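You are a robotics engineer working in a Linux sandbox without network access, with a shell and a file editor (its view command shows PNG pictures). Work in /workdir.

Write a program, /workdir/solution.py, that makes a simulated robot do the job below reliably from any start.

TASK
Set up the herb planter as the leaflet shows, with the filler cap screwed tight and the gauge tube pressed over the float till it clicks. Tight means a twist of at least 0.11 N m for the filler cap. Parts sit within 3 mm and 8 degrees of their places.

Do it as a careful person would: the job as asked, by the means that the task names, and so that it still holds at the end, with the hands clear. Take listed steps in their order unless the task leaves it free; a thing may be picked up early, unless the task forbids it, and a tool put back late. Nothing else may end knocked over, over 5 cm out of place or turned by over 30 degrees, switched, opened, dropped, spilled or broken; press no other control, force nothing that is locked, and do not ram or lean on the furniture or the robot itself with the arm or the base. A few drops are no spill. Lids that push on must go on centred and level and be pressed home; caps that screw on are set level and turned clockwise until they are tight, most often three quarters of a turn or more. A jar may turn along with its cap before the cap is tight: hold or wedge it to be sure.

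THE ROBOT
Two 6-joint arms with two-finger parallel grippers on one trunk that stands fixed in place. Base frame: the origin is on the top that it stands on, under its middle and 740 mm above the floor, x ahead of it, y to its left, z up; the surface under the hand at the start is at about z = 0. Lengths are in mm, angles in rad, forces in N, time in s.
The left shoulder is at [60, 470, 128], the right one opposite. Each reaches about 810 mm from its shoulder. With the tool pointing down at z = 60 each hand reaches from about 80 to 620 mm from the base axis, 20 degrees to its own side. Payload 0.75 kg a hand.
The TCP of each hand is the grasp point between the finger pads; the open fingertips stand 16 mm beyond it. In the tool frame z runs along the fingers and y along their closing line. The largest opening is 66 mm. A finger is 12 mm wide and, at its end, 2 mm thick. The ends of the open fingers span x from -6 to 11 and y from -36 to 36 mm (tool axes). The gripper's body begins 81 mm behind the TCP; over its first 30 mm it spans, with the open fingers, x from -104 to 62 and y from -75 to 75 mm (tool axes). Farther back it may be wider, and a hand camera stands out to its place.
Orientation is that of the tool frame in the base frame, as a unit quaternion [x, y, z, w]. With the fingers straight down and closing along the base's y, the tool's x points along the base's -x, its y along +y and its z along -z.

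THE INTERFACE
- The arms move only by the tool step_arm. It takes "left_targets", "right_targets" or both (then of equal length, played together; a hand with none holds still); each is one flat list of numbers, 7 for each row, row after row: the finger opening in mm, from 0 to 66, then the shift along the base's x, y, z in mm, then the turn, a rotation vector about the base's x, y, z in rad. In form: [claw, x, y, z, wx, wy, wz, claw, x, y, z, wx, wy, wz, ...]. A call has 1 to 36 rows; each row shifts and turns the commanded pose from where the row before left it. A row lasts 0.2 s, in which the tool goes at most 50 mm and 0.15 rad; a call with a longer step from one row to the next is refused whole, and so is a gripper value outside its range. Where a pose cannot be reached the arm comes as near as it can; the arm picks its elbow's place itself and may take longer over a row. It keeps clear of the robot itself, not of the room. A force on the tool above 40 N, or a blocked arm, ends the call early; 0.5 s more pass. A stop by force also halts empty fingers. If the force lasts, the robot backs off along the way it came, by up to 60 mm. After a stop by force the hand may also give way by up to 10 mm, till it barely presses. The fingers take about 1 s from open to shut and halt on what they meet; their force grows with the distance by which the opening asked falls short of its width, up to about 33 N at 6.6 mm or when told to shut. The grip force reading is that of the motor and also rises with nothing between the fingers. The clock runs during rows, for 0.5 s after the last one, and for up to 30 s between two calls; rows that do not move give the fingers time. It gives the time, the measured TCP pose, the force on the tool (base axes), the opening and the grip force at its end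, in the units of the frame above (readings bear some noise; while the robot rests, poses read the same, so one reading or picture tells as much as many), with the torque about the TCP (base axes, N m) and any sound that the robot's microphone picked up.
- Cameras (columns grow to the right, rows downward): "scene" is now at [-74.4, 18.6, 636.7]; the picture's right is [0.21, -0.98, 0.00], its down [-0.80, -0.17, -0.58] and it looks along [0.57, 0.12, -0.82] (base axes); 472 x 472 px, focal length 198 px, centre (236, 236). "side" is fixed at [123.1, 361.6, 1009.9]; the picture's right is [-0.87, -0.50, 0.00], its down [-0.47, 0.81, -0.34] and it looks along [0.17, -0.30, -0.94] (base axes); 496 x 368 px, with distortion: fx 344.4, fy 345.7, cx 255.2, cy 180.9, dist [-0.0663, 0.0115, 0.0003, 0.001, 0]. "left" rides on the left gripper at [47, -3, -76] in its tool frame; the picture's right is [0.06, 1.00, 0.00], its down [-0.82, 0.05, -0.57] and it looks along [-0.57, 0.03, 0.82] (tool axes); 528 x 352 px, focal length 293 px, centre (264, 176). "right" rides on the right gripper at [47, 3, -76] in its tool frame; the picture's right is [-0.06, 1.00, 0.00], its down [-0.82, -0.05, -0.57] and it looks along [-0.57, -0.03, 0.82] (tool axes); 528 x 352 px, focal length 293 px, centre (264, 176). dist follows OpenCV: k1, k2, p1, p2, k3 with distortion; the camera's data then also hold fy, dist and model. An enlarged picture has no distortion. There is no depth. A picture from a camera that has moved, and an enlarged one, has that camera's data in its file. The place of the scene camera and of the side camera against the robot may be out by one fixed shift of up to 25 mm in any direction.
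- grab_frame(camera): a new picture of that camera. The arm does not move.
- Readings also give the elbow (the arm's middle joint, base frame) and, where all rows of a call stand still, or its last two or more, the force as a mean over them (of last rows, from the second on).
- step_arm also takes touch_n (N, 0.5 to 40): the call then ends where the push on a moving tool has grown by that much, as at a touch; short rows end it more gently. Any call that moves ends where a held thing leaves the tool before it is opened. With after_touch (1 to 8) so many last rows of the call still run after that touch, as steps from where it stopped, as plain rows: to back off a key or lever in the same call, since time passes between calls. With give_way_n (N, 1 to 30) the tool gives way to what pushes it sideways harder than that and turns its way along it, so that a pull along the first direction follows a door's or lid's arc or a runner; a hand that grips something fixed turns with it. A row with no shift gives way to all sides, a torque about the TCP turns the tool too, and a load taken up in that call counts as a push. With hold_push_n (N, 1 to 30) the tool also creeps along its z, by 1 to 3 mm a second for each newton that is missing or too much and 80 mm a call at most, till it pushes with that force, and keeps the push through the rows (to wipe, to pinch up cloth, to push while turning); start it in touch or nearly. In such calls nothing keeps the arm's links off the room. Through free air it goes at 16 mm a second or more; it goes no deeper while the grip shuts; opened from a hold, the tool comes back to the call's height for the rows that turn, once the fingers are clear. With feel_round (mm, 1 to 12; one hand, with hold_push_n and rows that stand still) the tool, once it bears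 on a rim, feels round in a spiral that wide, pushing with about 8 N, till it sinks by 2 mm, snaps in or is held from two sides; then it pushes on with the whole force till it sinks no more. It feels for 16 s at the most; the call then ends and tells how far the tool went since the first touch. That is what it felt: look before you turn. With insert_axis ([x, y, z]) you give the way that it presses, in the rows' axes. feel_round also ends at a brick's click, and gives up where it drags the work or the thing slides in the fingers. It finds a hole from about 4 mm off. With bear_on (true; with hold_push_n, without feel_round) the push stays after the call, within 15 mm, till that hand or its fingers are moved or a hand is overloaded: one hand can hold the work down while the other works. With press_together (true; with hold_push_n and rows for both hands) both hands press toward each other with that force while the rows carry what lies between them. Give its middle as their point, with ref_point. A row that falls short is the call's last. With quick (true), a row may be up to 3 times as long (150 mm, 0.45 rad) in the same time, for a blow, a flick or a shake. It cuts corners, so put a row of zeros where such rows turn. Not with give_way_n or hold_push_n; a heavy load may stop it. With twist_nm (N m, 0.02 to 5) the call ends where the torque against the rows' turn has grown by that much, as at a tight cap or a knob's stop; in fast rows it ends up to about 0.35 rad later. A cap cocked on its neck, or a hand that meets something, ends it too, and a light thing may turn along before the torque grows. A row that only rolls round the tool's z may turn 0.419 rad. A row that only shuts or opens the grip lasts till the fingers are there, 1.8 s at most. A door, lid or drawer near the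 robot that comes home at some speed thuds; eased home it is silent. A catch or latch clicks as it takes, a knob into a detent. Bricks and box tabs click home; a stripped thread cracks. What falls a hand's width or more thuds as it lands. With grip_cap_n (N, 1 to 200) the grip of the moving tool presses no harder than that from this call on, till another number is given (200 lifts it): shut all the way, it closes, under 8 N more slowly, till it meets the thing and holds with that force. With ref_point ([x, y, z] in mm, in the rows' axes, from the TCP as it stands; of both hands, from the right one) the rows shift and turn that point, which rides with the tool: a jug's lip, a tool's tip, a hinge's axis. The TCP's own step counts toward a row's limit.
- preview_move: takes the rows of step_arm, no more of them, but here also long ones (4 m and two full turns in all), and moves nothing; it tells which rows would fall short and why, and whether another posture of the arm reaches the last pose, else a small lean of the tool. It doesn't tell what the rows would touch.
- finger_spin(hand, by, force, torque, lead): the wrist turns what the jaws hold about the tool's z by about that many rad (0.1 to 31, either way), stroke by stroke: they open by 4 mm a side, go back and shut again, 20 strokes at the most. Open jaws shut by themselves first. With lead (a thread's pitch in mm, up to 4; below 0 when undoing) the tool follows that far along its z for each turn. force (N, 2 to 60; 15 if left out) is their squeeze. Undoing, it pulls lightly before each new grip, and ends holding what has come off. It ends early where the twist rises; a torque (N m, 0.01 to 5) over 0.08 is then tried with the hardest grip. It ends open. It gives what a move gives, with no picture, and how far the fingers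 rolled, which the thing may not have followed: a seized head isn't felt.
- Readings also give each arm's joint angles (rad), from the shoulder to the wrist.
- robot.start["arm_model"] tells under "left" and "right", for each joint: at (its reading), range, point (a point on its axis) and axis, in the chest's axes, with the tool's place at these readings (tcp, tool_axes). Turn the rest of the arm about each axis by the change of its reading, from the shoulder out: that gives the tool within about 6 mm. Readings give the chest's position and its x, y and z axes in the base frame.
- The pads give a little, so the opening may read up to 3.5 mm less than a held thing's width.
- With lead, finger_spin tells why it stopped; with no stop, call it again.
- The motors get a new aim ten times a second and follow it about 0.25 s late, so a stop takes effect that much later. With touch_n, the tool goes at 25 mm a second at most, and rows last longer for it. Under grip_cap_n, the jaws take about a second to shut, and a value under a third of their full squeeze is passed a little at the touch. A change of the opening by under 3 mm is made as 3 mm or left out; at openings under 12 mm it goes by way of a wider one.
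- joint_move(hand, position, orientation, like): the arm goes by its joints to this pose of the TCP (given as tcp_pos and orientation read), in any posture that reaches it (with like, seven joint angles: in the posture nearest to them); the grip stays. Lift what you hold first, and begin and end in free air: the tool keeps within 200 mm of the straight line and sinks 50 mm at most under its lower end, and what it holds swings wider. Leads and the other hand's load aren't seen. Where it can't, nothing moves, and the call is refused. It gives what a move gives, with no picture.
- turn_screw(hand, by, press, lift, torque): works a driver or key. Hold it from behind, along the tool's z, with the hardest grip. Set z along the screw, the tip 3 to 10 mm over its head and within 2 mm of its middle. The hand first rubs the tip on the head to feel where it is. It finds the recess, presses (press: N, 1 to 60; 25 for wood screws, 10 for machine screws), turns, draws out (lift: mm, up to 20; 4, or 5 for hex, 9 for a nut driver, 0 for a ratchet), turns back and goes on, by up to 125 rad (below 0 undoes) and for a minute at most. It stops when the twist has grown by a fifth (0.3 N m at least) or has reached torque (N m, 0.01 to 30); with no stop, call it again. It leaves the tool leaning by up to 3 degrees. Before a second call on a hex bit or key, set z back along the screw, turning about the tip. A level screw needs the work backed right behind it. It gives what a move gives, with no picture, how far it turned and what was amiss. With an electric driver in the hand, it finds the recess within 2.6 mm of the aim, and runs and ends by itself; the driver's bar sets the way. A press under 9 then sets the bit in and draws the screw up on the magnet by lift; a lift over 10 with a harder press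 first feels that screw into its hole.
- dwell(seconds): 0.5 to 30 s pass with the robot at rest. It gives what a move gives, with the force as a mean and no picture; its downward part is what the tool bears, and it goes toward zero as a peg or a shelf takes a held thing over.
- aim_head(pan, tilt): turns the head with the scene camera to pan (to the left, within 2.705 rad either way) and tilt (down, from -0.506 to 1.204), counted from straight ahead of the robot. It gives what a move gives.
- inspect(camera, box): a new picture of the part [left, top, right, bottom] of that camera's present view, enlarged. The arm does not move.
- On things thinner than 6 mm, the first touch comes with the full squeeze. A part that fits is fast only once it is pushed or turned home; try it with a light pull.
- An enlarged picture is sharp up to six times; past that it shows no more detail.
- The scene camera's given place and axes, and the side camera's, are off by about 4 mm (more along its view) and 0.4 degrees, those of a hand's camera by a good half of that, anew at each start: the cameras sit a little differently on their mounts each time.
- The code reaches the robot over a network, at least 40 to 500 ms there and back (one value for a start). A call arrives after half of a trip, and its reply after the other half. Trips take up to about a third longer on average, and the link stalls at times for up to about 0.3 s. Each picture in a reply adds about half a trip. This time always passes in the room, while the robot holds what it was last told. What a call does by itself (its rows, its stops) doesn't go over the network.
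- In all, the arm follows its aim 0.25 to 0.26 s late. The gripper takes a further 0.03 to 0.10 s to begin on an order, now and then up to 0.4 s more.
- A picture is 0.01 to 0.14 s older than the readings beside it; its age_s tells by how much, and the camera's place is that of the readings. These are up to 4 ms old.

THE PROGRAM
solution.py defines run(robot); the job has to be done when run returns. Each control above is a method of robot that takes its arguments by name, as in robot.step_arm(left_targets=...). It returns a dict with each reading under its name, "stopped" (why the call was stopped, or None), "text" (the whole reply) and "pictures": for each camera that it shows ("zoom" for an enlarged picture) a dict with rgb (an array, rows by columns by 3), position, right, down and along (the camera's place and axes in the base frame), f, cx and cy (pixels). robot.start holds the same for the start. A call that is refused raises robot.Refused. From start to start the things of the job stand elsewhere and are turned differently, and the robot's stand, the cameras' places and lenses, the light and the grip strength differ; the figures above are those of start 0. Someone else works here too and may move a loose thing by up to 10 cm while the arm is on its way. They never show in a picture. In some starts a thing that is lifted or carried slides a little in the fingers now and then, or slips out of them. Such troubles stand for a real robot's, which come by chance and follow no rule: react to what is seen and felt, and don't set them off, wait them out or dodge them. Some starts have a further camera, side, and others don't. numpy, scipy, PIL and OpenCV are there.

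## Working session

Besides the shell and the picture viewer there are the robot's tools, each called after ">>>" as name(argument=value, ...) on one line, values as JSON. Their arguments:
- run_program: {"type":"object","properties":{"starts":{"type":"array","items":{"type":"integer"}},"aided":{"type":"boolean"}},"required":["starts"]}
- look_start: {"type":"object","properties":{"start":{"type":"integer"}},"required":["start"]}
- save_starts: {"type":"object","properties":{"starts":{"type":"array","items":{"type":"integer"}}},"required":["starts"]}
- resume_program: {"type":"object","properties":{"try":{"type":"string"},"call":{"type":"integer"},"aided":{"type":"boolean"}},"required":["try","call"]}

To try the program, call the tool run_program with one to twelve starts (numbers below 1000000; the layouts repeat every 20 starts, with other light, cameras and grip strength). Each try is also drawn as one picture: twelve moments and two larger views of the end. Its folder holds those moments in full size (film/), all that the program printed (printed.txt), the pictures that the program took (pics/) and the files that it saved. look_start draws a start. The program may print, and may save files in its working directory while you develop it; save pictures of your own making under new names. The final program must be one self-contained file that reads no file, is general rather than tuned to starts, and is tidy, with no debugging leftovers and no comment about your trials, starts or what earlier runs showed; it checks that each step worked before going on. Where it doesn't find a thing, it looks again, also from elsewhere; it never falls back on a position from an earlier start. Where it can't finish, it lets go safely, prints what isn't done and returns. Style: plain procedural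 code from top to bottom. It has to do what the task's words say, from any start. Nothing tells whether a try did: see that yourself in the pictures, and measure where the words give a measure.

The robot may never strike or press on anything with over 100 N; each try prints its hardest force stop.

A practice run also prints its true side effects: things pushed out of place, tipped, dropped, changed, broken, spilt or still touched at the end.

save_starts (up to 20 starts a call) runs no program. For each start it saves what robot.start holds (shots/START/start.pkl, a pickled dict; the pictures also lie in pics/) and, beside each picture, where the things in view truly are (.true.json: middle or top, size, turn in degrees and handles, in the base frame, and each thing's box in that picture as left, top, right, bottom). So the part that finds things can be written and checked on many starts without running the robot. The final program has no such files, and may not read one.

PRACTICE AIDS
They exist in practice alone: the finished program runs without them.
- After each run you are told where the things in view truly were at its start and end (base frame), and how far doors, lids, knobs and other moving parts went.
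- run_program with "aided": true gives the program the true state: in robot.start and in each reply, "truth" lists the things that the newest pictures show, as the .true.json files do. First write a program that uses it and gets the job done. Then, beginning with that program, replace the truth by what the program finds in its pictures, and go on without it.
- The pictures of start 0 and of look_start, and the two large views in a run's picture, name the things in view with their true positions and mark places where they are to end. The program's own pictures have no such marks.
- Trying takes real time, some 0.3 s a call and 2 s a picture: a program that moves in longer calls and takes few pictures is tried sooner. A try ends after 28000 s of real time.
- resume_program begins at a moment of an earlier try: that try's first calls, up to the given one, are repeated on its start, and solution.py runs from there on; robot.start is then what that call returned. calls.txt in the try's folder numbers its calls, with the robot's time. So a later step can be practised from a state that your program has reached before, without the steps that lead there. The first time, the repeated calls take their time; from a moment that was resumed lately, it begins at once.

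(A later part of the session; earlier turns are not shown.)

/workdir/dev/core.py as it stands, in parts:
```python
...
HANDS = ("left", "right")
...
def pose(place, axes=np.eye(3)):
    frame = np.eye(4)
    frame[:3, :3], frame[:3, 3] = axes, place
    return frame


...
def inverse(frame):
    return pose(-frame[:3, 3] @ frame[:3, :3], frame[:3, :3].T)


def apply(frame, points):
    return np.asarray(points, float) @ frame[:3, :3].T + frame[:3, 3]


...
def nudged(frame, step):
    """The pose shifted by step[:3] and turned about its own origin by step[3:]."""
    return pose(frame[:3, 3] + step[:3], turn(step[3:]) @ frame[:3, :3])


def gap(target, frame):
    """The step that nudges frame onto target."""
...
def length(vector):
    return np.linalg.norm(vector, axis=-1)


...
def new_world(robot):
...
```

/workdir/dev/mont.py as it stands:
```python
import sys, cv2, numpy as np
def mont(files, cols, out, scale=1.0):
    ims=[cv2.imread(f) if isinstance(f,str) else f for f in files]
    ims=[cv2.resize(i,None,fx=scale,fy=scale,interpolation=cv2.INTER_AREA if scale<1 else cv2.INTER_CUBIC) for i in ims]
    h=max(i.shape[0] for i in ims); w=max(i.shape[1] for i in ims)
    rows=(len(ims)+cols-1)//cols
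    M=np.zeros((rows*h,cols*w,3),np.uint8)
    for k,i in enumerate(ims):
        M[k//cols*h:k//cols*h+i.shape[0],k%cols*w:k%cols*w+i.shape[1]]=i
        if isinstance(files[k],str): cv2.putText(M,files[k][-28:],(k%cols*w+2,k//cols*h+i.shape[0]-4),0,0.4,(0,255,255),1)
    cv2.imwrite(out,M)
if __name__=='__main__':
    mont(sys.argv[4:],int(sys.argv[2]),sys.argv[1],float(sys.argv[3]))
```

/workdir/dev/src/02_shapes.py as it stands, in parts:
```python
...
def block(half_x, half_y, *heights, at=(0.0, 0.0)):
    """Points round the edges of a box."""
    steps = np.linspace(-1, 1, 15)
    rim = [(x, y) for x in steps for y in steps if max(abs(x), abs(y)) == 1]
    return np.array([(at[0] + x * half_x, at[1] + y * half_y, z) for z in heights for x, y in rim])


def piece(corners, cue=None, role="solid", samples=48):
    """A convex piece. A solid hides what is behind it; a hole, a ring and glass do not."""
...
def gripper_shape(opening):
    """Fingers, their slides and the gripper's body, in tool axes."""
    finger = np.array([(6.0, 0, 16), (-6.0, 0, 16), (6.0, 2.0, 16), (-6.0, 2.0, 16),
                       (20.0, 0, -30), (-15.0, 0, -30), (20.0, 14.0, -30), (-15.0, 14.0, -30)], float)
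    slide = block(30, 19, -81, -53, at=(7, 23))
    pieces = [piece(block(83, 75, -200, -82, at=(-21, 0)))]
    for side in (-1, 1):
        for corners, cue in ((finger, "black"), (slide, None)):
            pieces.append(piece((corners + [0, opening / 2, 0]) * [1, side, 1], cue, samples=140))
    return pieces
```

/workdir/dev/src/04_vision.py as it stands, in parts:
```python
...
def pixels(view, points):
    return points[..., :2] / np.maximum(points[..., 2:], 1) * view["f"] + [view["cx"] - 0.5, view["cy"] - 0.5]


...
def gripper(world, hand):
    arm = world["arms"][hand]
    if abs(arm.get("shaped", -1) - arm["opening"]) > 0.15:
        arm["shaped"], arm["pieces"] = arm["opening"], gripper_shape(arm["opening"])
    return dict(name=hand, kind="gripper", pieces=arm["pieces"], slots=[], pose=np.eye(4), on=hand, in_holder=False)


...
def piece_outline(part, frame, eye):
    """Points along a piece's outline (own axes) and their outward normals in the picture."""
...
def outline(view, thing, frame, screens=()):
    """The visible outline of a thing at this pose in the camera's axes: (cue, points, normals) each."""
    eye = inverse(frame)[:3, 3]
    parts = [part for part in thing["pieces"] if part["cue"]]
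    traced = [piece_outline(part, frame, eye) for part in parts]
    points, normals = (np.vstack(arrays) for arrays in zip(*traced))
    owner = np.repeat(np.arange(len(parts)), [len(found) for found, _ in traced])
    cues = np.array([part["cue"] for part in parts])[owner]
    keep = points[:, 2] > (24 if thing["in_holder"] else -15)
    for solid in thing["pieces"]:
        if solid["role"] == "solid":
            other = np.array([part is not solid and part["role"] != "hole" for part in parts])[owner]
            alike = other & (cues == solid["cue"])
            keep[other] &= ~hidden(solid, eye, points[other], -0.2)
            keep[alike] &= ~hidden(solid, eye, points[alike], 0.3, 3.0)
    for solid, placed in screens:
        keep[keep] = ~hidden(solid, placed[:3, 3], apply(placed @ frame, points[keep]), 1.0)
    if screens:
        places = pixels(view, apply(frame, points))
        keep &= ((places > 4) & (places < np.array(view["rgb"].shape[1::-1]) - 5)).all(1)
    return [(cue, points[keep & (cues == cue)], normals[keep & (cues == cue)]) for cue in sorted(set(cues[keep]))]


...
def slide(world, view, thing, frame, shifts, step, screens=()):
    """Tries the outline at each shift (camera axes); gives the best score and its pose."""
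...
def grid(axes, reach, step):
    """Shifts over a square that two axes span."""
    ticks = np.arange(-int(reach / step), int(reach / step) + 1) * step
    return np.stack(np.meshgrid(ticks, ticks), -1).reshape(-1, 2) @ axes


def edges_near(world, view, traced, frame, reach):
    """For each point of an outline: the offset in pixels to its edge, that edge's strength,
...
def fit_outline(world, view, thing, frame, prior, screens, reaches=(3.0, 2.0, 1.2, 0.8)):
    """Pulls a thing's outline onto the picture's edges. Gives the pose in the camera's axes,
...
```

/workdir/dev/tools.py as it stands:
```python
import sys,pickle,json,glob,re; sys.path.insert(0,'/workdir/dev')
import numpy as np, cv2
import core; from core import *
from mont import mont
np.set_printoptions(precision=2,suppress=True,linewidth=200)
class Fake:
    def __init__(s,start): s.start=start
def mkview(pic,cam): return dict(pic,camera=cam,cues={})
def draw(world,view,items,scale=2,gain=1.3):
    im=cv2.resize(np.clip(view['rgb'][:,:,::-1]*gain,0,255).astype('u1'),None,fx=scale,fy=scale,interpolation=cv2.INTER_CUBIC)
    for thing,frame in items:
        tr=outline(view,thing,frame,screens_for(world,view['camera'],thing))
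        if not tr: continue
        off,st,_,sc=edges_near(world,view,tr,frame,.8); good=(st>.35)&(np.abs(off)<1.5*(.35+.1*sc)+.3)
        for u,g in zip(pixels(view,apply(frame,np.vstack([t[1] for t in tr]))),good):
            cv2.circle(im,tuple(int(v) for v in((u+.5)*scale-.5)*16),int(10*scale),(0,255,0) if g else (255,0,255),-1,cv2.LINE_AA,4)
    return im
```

View /tmp/m.png

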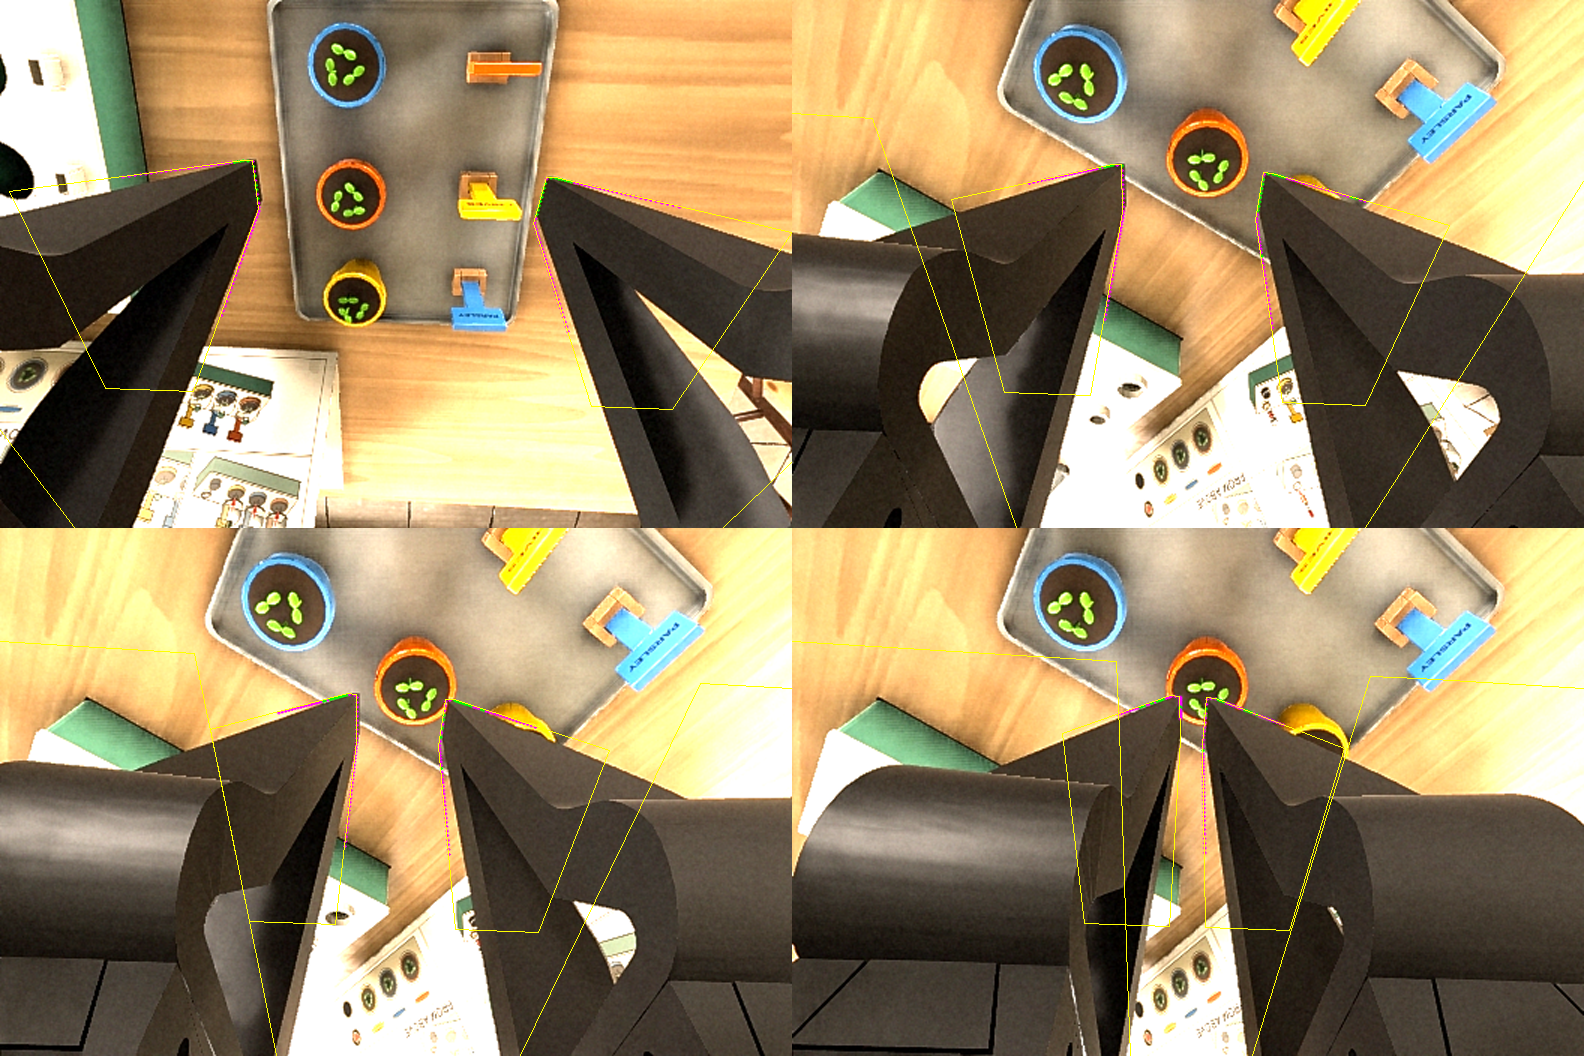

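```bash
cd /workdir; cat >> dev/tools.py <<'E'
def shapefit(make,G,obs,its=6,sd=3.):
    """obs: dicts(world,view,thing,frame,prior,arg,screens); make(G,arg)->pieces"""
    K=list(G); G0=dict(G)
    for o in obs: o['f0']=o['frame']
    for it in range(its):
        H=np.eye(len(K))/sd**2; b=H@np.array([G0[k]-G[k] for k in K]); cache={}; sup=[]; back=[]
        for o in obs:
            a=o.get('arg')
            if a not in cache: cache[a]=[make(G,a)]+[make({**G,k:G[k]+.02},a) for k in K]
            th=dict(o['thing'],pieces=cache[a][0]); F=o['frame']; v=o['view']
            tr=outline(v,th,F,o['screens'])
            if not tr: continue
            P=np.vstack([t[1] for t in tr]); N=np.vstack([t[2] for t in tr]); eye=inverse(F)[:3,3]
            full=[np.vstack([piece_outline(p,F,eye)[0] for p in ps if p['cue']]) for ps in cache[a]]
            idx=np.argmin(length(P[:,None]-full[0]),1); u=pixels(v,apply(F,P))
            Jg=np.array([((pixels(v,apply(F,f[idx]))-u)*N).sum(1)/.02 for f in full[1:]]).T
            reach=[2.5,2,1.5,1.2,.8][min(it,4)]
            off,st,rates,sc=edges_near(o['world'],v,tr,F,reach); sg=.35+.1*sc
            w=np.clip(2*st-.6,0,1)/(1+(off/(sg*reach*2))**2)**2/sg**2*(np.abs(Jg).max(1)<4*sc)
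            Jc=np.c_[rates[:,:6],Jg]; A=Jc.T@(Jc*w[:,None]); y=Jc.T@(w*off); S=np.linalg.inv(o['prior']); A[:6,:6]+=S; y[:6]-=S@gap(F,o['f0'])
            X=A[6:,:6]@np.linalg.inv(A[:6,:6]); H+=A[6:,6:]-X@A[:6,6:]; b+=y[6:]-X@y[:6]; back.append((o,A,y)); sup.append(np.mean((st>.35)&(np.abs(off)<1.5*sg)))
        x=np.linalg.solve(H,b)
        for o,A,y in back: o['frame']=nudged(o['frame'],np.linalg.solve(A[:6,:6],y[:6]-A[:6,6:]@x))
        for k,d in zip(K,x): G[k]+=d
    s=np.sqrt(np.diag(np.linalg.inv(H)))
    print(len(sup),'support',np.round(np.mean(sup),2),' '.join(f'{k}={G[k]:.2f}({e:.2f})' for k,e in zip(K,s)))
    return G
E
python3 - <<'E'
import re
s=open('/workdir/dev/src/02_shapes.py').read()
s=s.replace("slide = block(30, 19, -81, -53, at=(7, 23))","slide = block(26, 30, -81, -46, at=(0, 40))")
open('/workdir/dev/src/02_shapes.py','w').write(s)
s=open('/workdir/dev/src/04_vision.py').read()
s=s.replace("else -15)","else -25)")
open('/workdir/dev/src/04_vision.py','w').write(s)
E
cat dev/src/*.py > dev/core.py; cat > dev/a.py <<'E'
from tools import *
def make(g,w):
    f=np.array([(g['xa'],g['ya'],16),(g['xb'],g['yb'],16),(g['xa'],g['t'],16),(g['xb'],g['t'],16),(g['xc'],g['yi'],-50),(g['xd'],g['yi'],-50),(g['xc'],g['yt'],-50),(g['xd'],g['yt'],-50)],float)
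    return [piece((f+[0,w/2,0])*[1,s,1],'black',samples=200) for s in(-1,1)]+[piece((block(26,30,-81,-46,at=(0,40))+[0,w/2,0])*[1,s,1]) for s in(-1,1)]
obs=[]; far=[(piece(block(1,1,0,1)),pose([0,0,900.]))]
def add(w,pic,h,width,sd=2.3):
    obs.append(dict(world=w,view=mkview(pic,h),thing=gripper(w,h),frame=inverse(w['arms'][h]['mount']),prior=np.diag([sd]*3+[.004]*3)**2,arg=width,screens=far,h=h))
for s in range(20):
    S=pickle.load(open(f'shots/{s}/start.pkl','rb')); w=new_world(Fake(S))
    for h in HANDS: add(w,S['pictures'][h],h,65.9)
D=pickle.load(open('runs/007_start14/log.pkl','rb')); w=new_world(Fake(D['start']))
for l in D['log']: add(w,l['pic'],l['h'],l['r'][l['h']+'_width'])
G=dict(xa=6,xb=-6,ya=0,yb=0,t=2,xc=25,xd=-20,yi=2,yt=19)
for o in obs:
    th=dict(o['thing'],pieces=make(G,o['arg'])); sc,F=slide(o['world'],o['view'],th,o['frame'],grid(np.eye(3)[:2],8,.8),.8,far)
    o['f1']=fit_outline(o['world'],o['view'],th,F,o['prior'],far)['frame']
import tools
nom=[o['frame'] for o in obs]
for o in obs: o['frame']=o['f1']
for k in range(2):
    shapefit(make,G,obs,8)
    E=np.array([gap(inverse(o['frame']),inverse(n)) for o,n in zip(obs,nom)])*[1,1,1,1e3,1e3,1e3]
print(E[:40].mean(0),E[:40].std(0)); print(np.c_[E[40:],[o['arg'] for o in obs[40:]]])
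E
python3 dev/a.py
```

```text
53 support 0.76 xa=6.12(0.32) xb=-3.45(0.33) ya=-0.58(0.07) yb=-0.55(0.06) t=1.05(0.11) xc=21.23(0.37) xd=-25.26(0.42) yi=5.15(0.14) yt=25.59(0.68)
53 support 0.76 xa=5.86(0.32) xb=-3.76(0.33) ya=-0.28(0.07) yb=-0.27(0.06) t=1.32(0.11) xc=21.11(0.36) xd=-26.58(0.41) yi=5.91(0.13) yt=25.31(0.66)
[-0.95  0.89  0.57  0.95 -6.93  2.74] [1.64 1.5  2.52 4.38 3.47 6.63]
[[  0.51   0.57   0.48   4.26  -9.6    7.72  66.  ]
 [  0.64  -0.39   0.72  -2.36 -11.45   0.34  66.  ]
 [  0.33  -1.     0.9   -5.2   -7.85  -4.48  66.  ]
 [  0.54  -0.93  -1.18  -0.03  -3.12  -2.68  66.  ]
 [ -0.14  -1.11  -1.39  -0.6    0.38  -7.13  66.  ]
 [  0.75  -1.19   0.03  -0.98 -10.52  -5.8   49.9 ]
 [ -0.66  -0.82   3.65  -8.53  -9.22  -0.96  31.9 ]
 [ -2.08  -0.49   6.44  -4.07  -8.04  -1.4   19.9 ]
 [ -3.51   0.25   8.52   7.23  -5.17  -1.93   6.  ]
 [ -2.43  -0.08   4.96  -1.99   4.51   2.35   0.  ]
 [ -4.54   0.85   1.15  10.12  -2.92   6.99  66.  ]
 [ -4.96   0.5   -1.11   4.34   5.71   8.22  66.  ]
 [ -4.67  -0.28  -0.55  -0.27  -0.97   1.04  66.  ]]
```

```bash
cd /workdir && ls -la dev dev/src && cat dev/src/01_head.py dev/src/02_shapes.py
```

```text
dev:
total 1412
drwxr-xr-x 3 agent agent    4096 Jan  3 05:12 .
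drwxr-xr-x 7 agent agent    4096 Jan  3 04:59 ..
-rw-r--r-- 1 agent agent    1509 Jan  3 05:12 a.py
-rw-r--r-- 1 agent agent    5680 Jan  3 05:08 ba.py
-rw-r--r-- 1 agent agent    1289 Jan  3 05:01 base0.py
-rwxr-xr-x 1 agent agent     224 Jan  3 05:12 build.sh
-rw-r--r-- 1 agent agent   28368 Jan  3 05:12 core.py
-rw-r--r-- 1 agent agent    1978 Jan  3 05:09 err.py
-rw-r--r-- 1 agent agent     745 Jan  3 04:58 mont.py
-rw-r--r-- 1 agent agent 1370541 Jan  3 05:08 poses.pkl
drwxr-xr-x 2 agent agent    4096 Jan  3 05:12 src
-rw-r--r-- 1 agent agent    2791 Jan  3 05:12 tools.py

dev/src:
total 44
drwxr-xr-x 2 agent agent  4096 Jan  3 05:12 .
drwxr-xr-x 3 agent agent  4096 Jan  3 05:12 ..
-rw-r--r-- 1 agent agent  3075 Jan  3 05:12 01_head.py
-rw-r--r-- 1 agent agent  3836 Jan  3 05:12 02_shapes.py
-rw-r--r-- 1 agent agent  9048 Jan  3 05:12 03_state.py
-rw-r--r-- 1 agent agent 12409 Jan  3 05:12 04_vision.py
"""Sets up the herb planter as its leaflet shows: cap, pots, markers, cloches, float, gauge tube.

Every thing has a small shape model whose outline is fitted to the pictures. One Kalman filter
holds the poses of the things and the errors of the arms and cameras. Lengths are in mm, angles
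in rad, and poses are 4 x 4 matrices; a thing's origin is the middle of its foot.
"""
import cv2
import numpy as np
from scipy.spatial import ConvexHull

HANDS = ("left", "right")
UP = np.array([0.0, 0.0, 1.0])

# The leaflet, in the planter's axes: x runs toward the two necks, y toward the marker slots.
COLOURS = ("orange", "blue", "yellow")
BAYS = (-105.0, -35.0, 35.0)
HOLE_Y, SLOT_Y = -16.0, 37.0
NECK, COLLAR = (110.0, -26.0), (110.0, 29.0)
DECK, SLOT_TOP, NECK_TOP, COLLAR_TOP = 56.0, 70.0, 66.0, 64.0
TRAY_FLOOR = 5.0

# For each kind: radius and height, width where it is gripped, height of the fingertips on it.
KINDS = {
    "cap": dict(radius=16.0, height=16.5, width=32.0, hold=5.0),
    "pot": dict(radius=24.5, height=60.0, width=49.0, hold=37.0),
    "marker": dict(radius=19.0, height=80.0, width=6.0, hold=61.0),
    "cloche": dict(radius=28.5, height=64.0, width=15.0, hold=54.0),
    "float": dict(radius=8.0, height=59.0, width=11.0, hold=44.0),
    "tube": dict(radius=11.0, height=66.0, width=22.0, hold=46.0),
    "planter": dict(radius=155.0, height=70.0),
}

# The arms: joints in use, half the dead band that friction gives each, and the gripper.
JOINTS = [0, 1, 3, 4, 5, 6]
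DEAD_BAND = np.array([2.0, 10.0, 6.0, 2.5, 3.0, 4.0]) * 1e-3
SAG = np.array([0.0, 12.0, 8.0, 10.0, 10.0, 0.0]) * 1e-3
OPEN, FINGERTIP = 66.0, 16.0


class Trouble(Exception):
    """A step did not work out."""


# ---------------------------------------------------------------- geometry

def turn(vector):
    return cv2.Rodrigues(np.array(vector, float))[0]


def pose(place, axes=np.eye(3)):
    frame = np.eye(4)
    frame[:3, :3], frame[:3, 3] = axes, place
    return frame


def upright(place, yaw):
    return pose(place, turn(yaw * UP))


def inverse(frame):
    return pose(-frame[:3, 3] @ frame[:3, :3], frame[:3, :3].T)


def apply(frame, points):
    return np.asarray(points, float) @ frame[:3, :3].T + frame[:3, 3]


def shifted(frame, shift):
    return pose(frame[:3, 3] + shift, frame[:3, :3])


def nudged(frame, step):
    """The pose shifted by step[:3] and turned about its own origin by step[3:]."""
    return pose(frame[:3, 3] + step[:3], turn(step[3:]) @ frame[:3, :3])


def gap(target, frame):
    """The step that nudges frame onto target."""
    axes = target[:3, :3] @ frame[:3, :3].T
    spin = (axes - axes.T)[[2, 0, 1], [1, 2, 0]] / 2
    if np.trace(axes) < 2.9999:
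        spin = cv2.Rodrigues(axes)[0].ravel()
    return np.concatenate([target[:3, 3] - frame[:3, 3], spin])


def length(vector):
    return np.linalg.norm(vector, axis=-1)


def wrap(angle):
    return (angle + np.pi) % (2 * np.pi) - np.pi


def heading(vector):
    return np.arctan2(vector[1], vector[0])


def lean(frame):
    return np.arccos(np.clip(frame[2, 2], -1, 1))


# ---------------------------------------------------------------- shapes

def lathe(*profile, at=(0.0, 0.0)):
    """Corners of a round body from its (radius, height) pairs."""
    angles = np.linspace(0, 2 * np.pi, 40, endpoint=False)
    return np.vstack([np.c_[at[0] + r * np.cos(angles), at[1] + r * np.sin(angles), np.full(40, z)]
                      for r, z in profile])


def block(half_x, half_y, *heights, at=(0.0, 0.0)):
    """Points round the edges of a box."""
    steps = np.linspace(-1, 1, 15)
    rim = [(x, y) for x in steps for y in steps if max(abs(x), abs(y)) == 1]
    return np.array([(at[0] + x * half_x, at[1] + y * half_y, z) for z in heights for x, y in rim])


def piece(corners, cue=None, role="solid", samples=48):
    """A convex piece. A solid hides what is behind it; a hole, a ring and glass do not."""
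    made = dict(corners=corners, cue=cue, role=role, samples=samples)
    if role == "solid":
        made["planes"] = np.unique(ConvexHull(corners).equations.round(4), axis=0)
        made["middle"] = corners.mean(0)
        made["reach"] = length(corners - made["middle"]).max()
    return made


def shape(kind, colour=None):
    if kind == "cap":
        return [piece(lathe((16.0, 0.0), (16.0, 16.5)), "black", samples=80)]
    if kind == "pot":
        return [piece(lathe((24.5, 34.0), (24.5, 44.0)), colour, samples=90),
                piece(lathe((17.0, 0.0), (21.5, 34.0)), colour, samples=70),
                piece(lathe((21.5, 44.0), (21.5, 43.0)), colour, "hole"),
                piece(lathe((9, 44), (15, 55), (15, 60)))]
    if kind == "marker":
        return [piece(block(19.0, 3.0, 56.0, 80.0), colour, samples=70),
                piece(block(6.0, 2.0, 0.0, 57), colour, samples=110)]
    if kind == "cloche":
        return [piece(lathe((7.5, 52.0), (7.5, 63.0), (6.5, 64)), "green", samples=70),
                piece(lathe((27.8, 1.5)), "band", "ring", samples=70)]
    if kind == "float":
        return [piece(lathe((5.5, 43.0), (5.5, 55.0), (3.0, 59)), "red", samples=60),
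                piece(lathe((8.0, 0.0), (8.0, 17.0), (2.5, 22)), "cork", samples=60),
                piece(lathe((2.3, 21), (2.3, 43)))]
    if kind == "tube":
        return ([piece(lathe((11.0, z)), "line", "ring") for z in (26.0, 38.0, 50.0)]
                + [piece(lathe((10.7, 64.5)), "band", "ring"),
                   piece(lathe((11.0, 0.0), (11.0, 66)), "glass", "glass", samples=80)])
    pieces = [piece(block(145.05, 56.05, DECK - 5.7, DECK), "white", samples=220),
              piece(block(143, 54, 0, DECK - 6)),
              piece(lathe((7.7, NECK_TOP - 0.3), at=NECK), "white", "hole", samples=24),
              piece(lathe((11.25, COLLAR_TOP - 0.3), at=COLLAR), "white", "hole", samples=36),
              piece(lathe((11, DECK), (11, NECK_TOP - 0.5), at=NECK)),
              piece(lathe((14.5, DECK), (14.5, COLLAR_TOP - 0.5), at=COLLAR))]
    for x in BAYS:
        pieces += [piece(lathe((22, DECK), (22, DECK - 5.7), at=(x, HOLE_Y)), "white", "hole", samples=40),
                   piece(block(7.2, 3.2, SLOT_TOP, at=(x, SLOT_Y)), "white", "hole", samples=24),
                   piece(block(10.5, 6.5, DECK, SLOT_TOP - 0.2, at=(x, SLOT_Y)))]
    return pieces


def gripper_shape(opening):
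    """Fingers, their slides and the gripper's body, in tool axes."""
    finger = np.array([(6.0, 0, 16), (-6.0, 0, 16), (6.0, 2.0, 16), (-6.0, 2.0, 16),
                       (20.0, 0, -30), (-15.0, 0, -30), (20.0, 14.0, -30), (-15.0, 14.0, -30)], float)
    slide = block(26, 30, -81, -46, at=(0, 40))
    pieces = [piece(block(83, 75, -200, -82, at=(-21, 0)))]
    for side in (-1, 1):
        for corners, cue in ((finger, "black"), (slide, None)):
            pieces.append(piece((corners + [0, opening / 2, 0]) * [1, side, 1], cue, samples=140))
    return pieces
```

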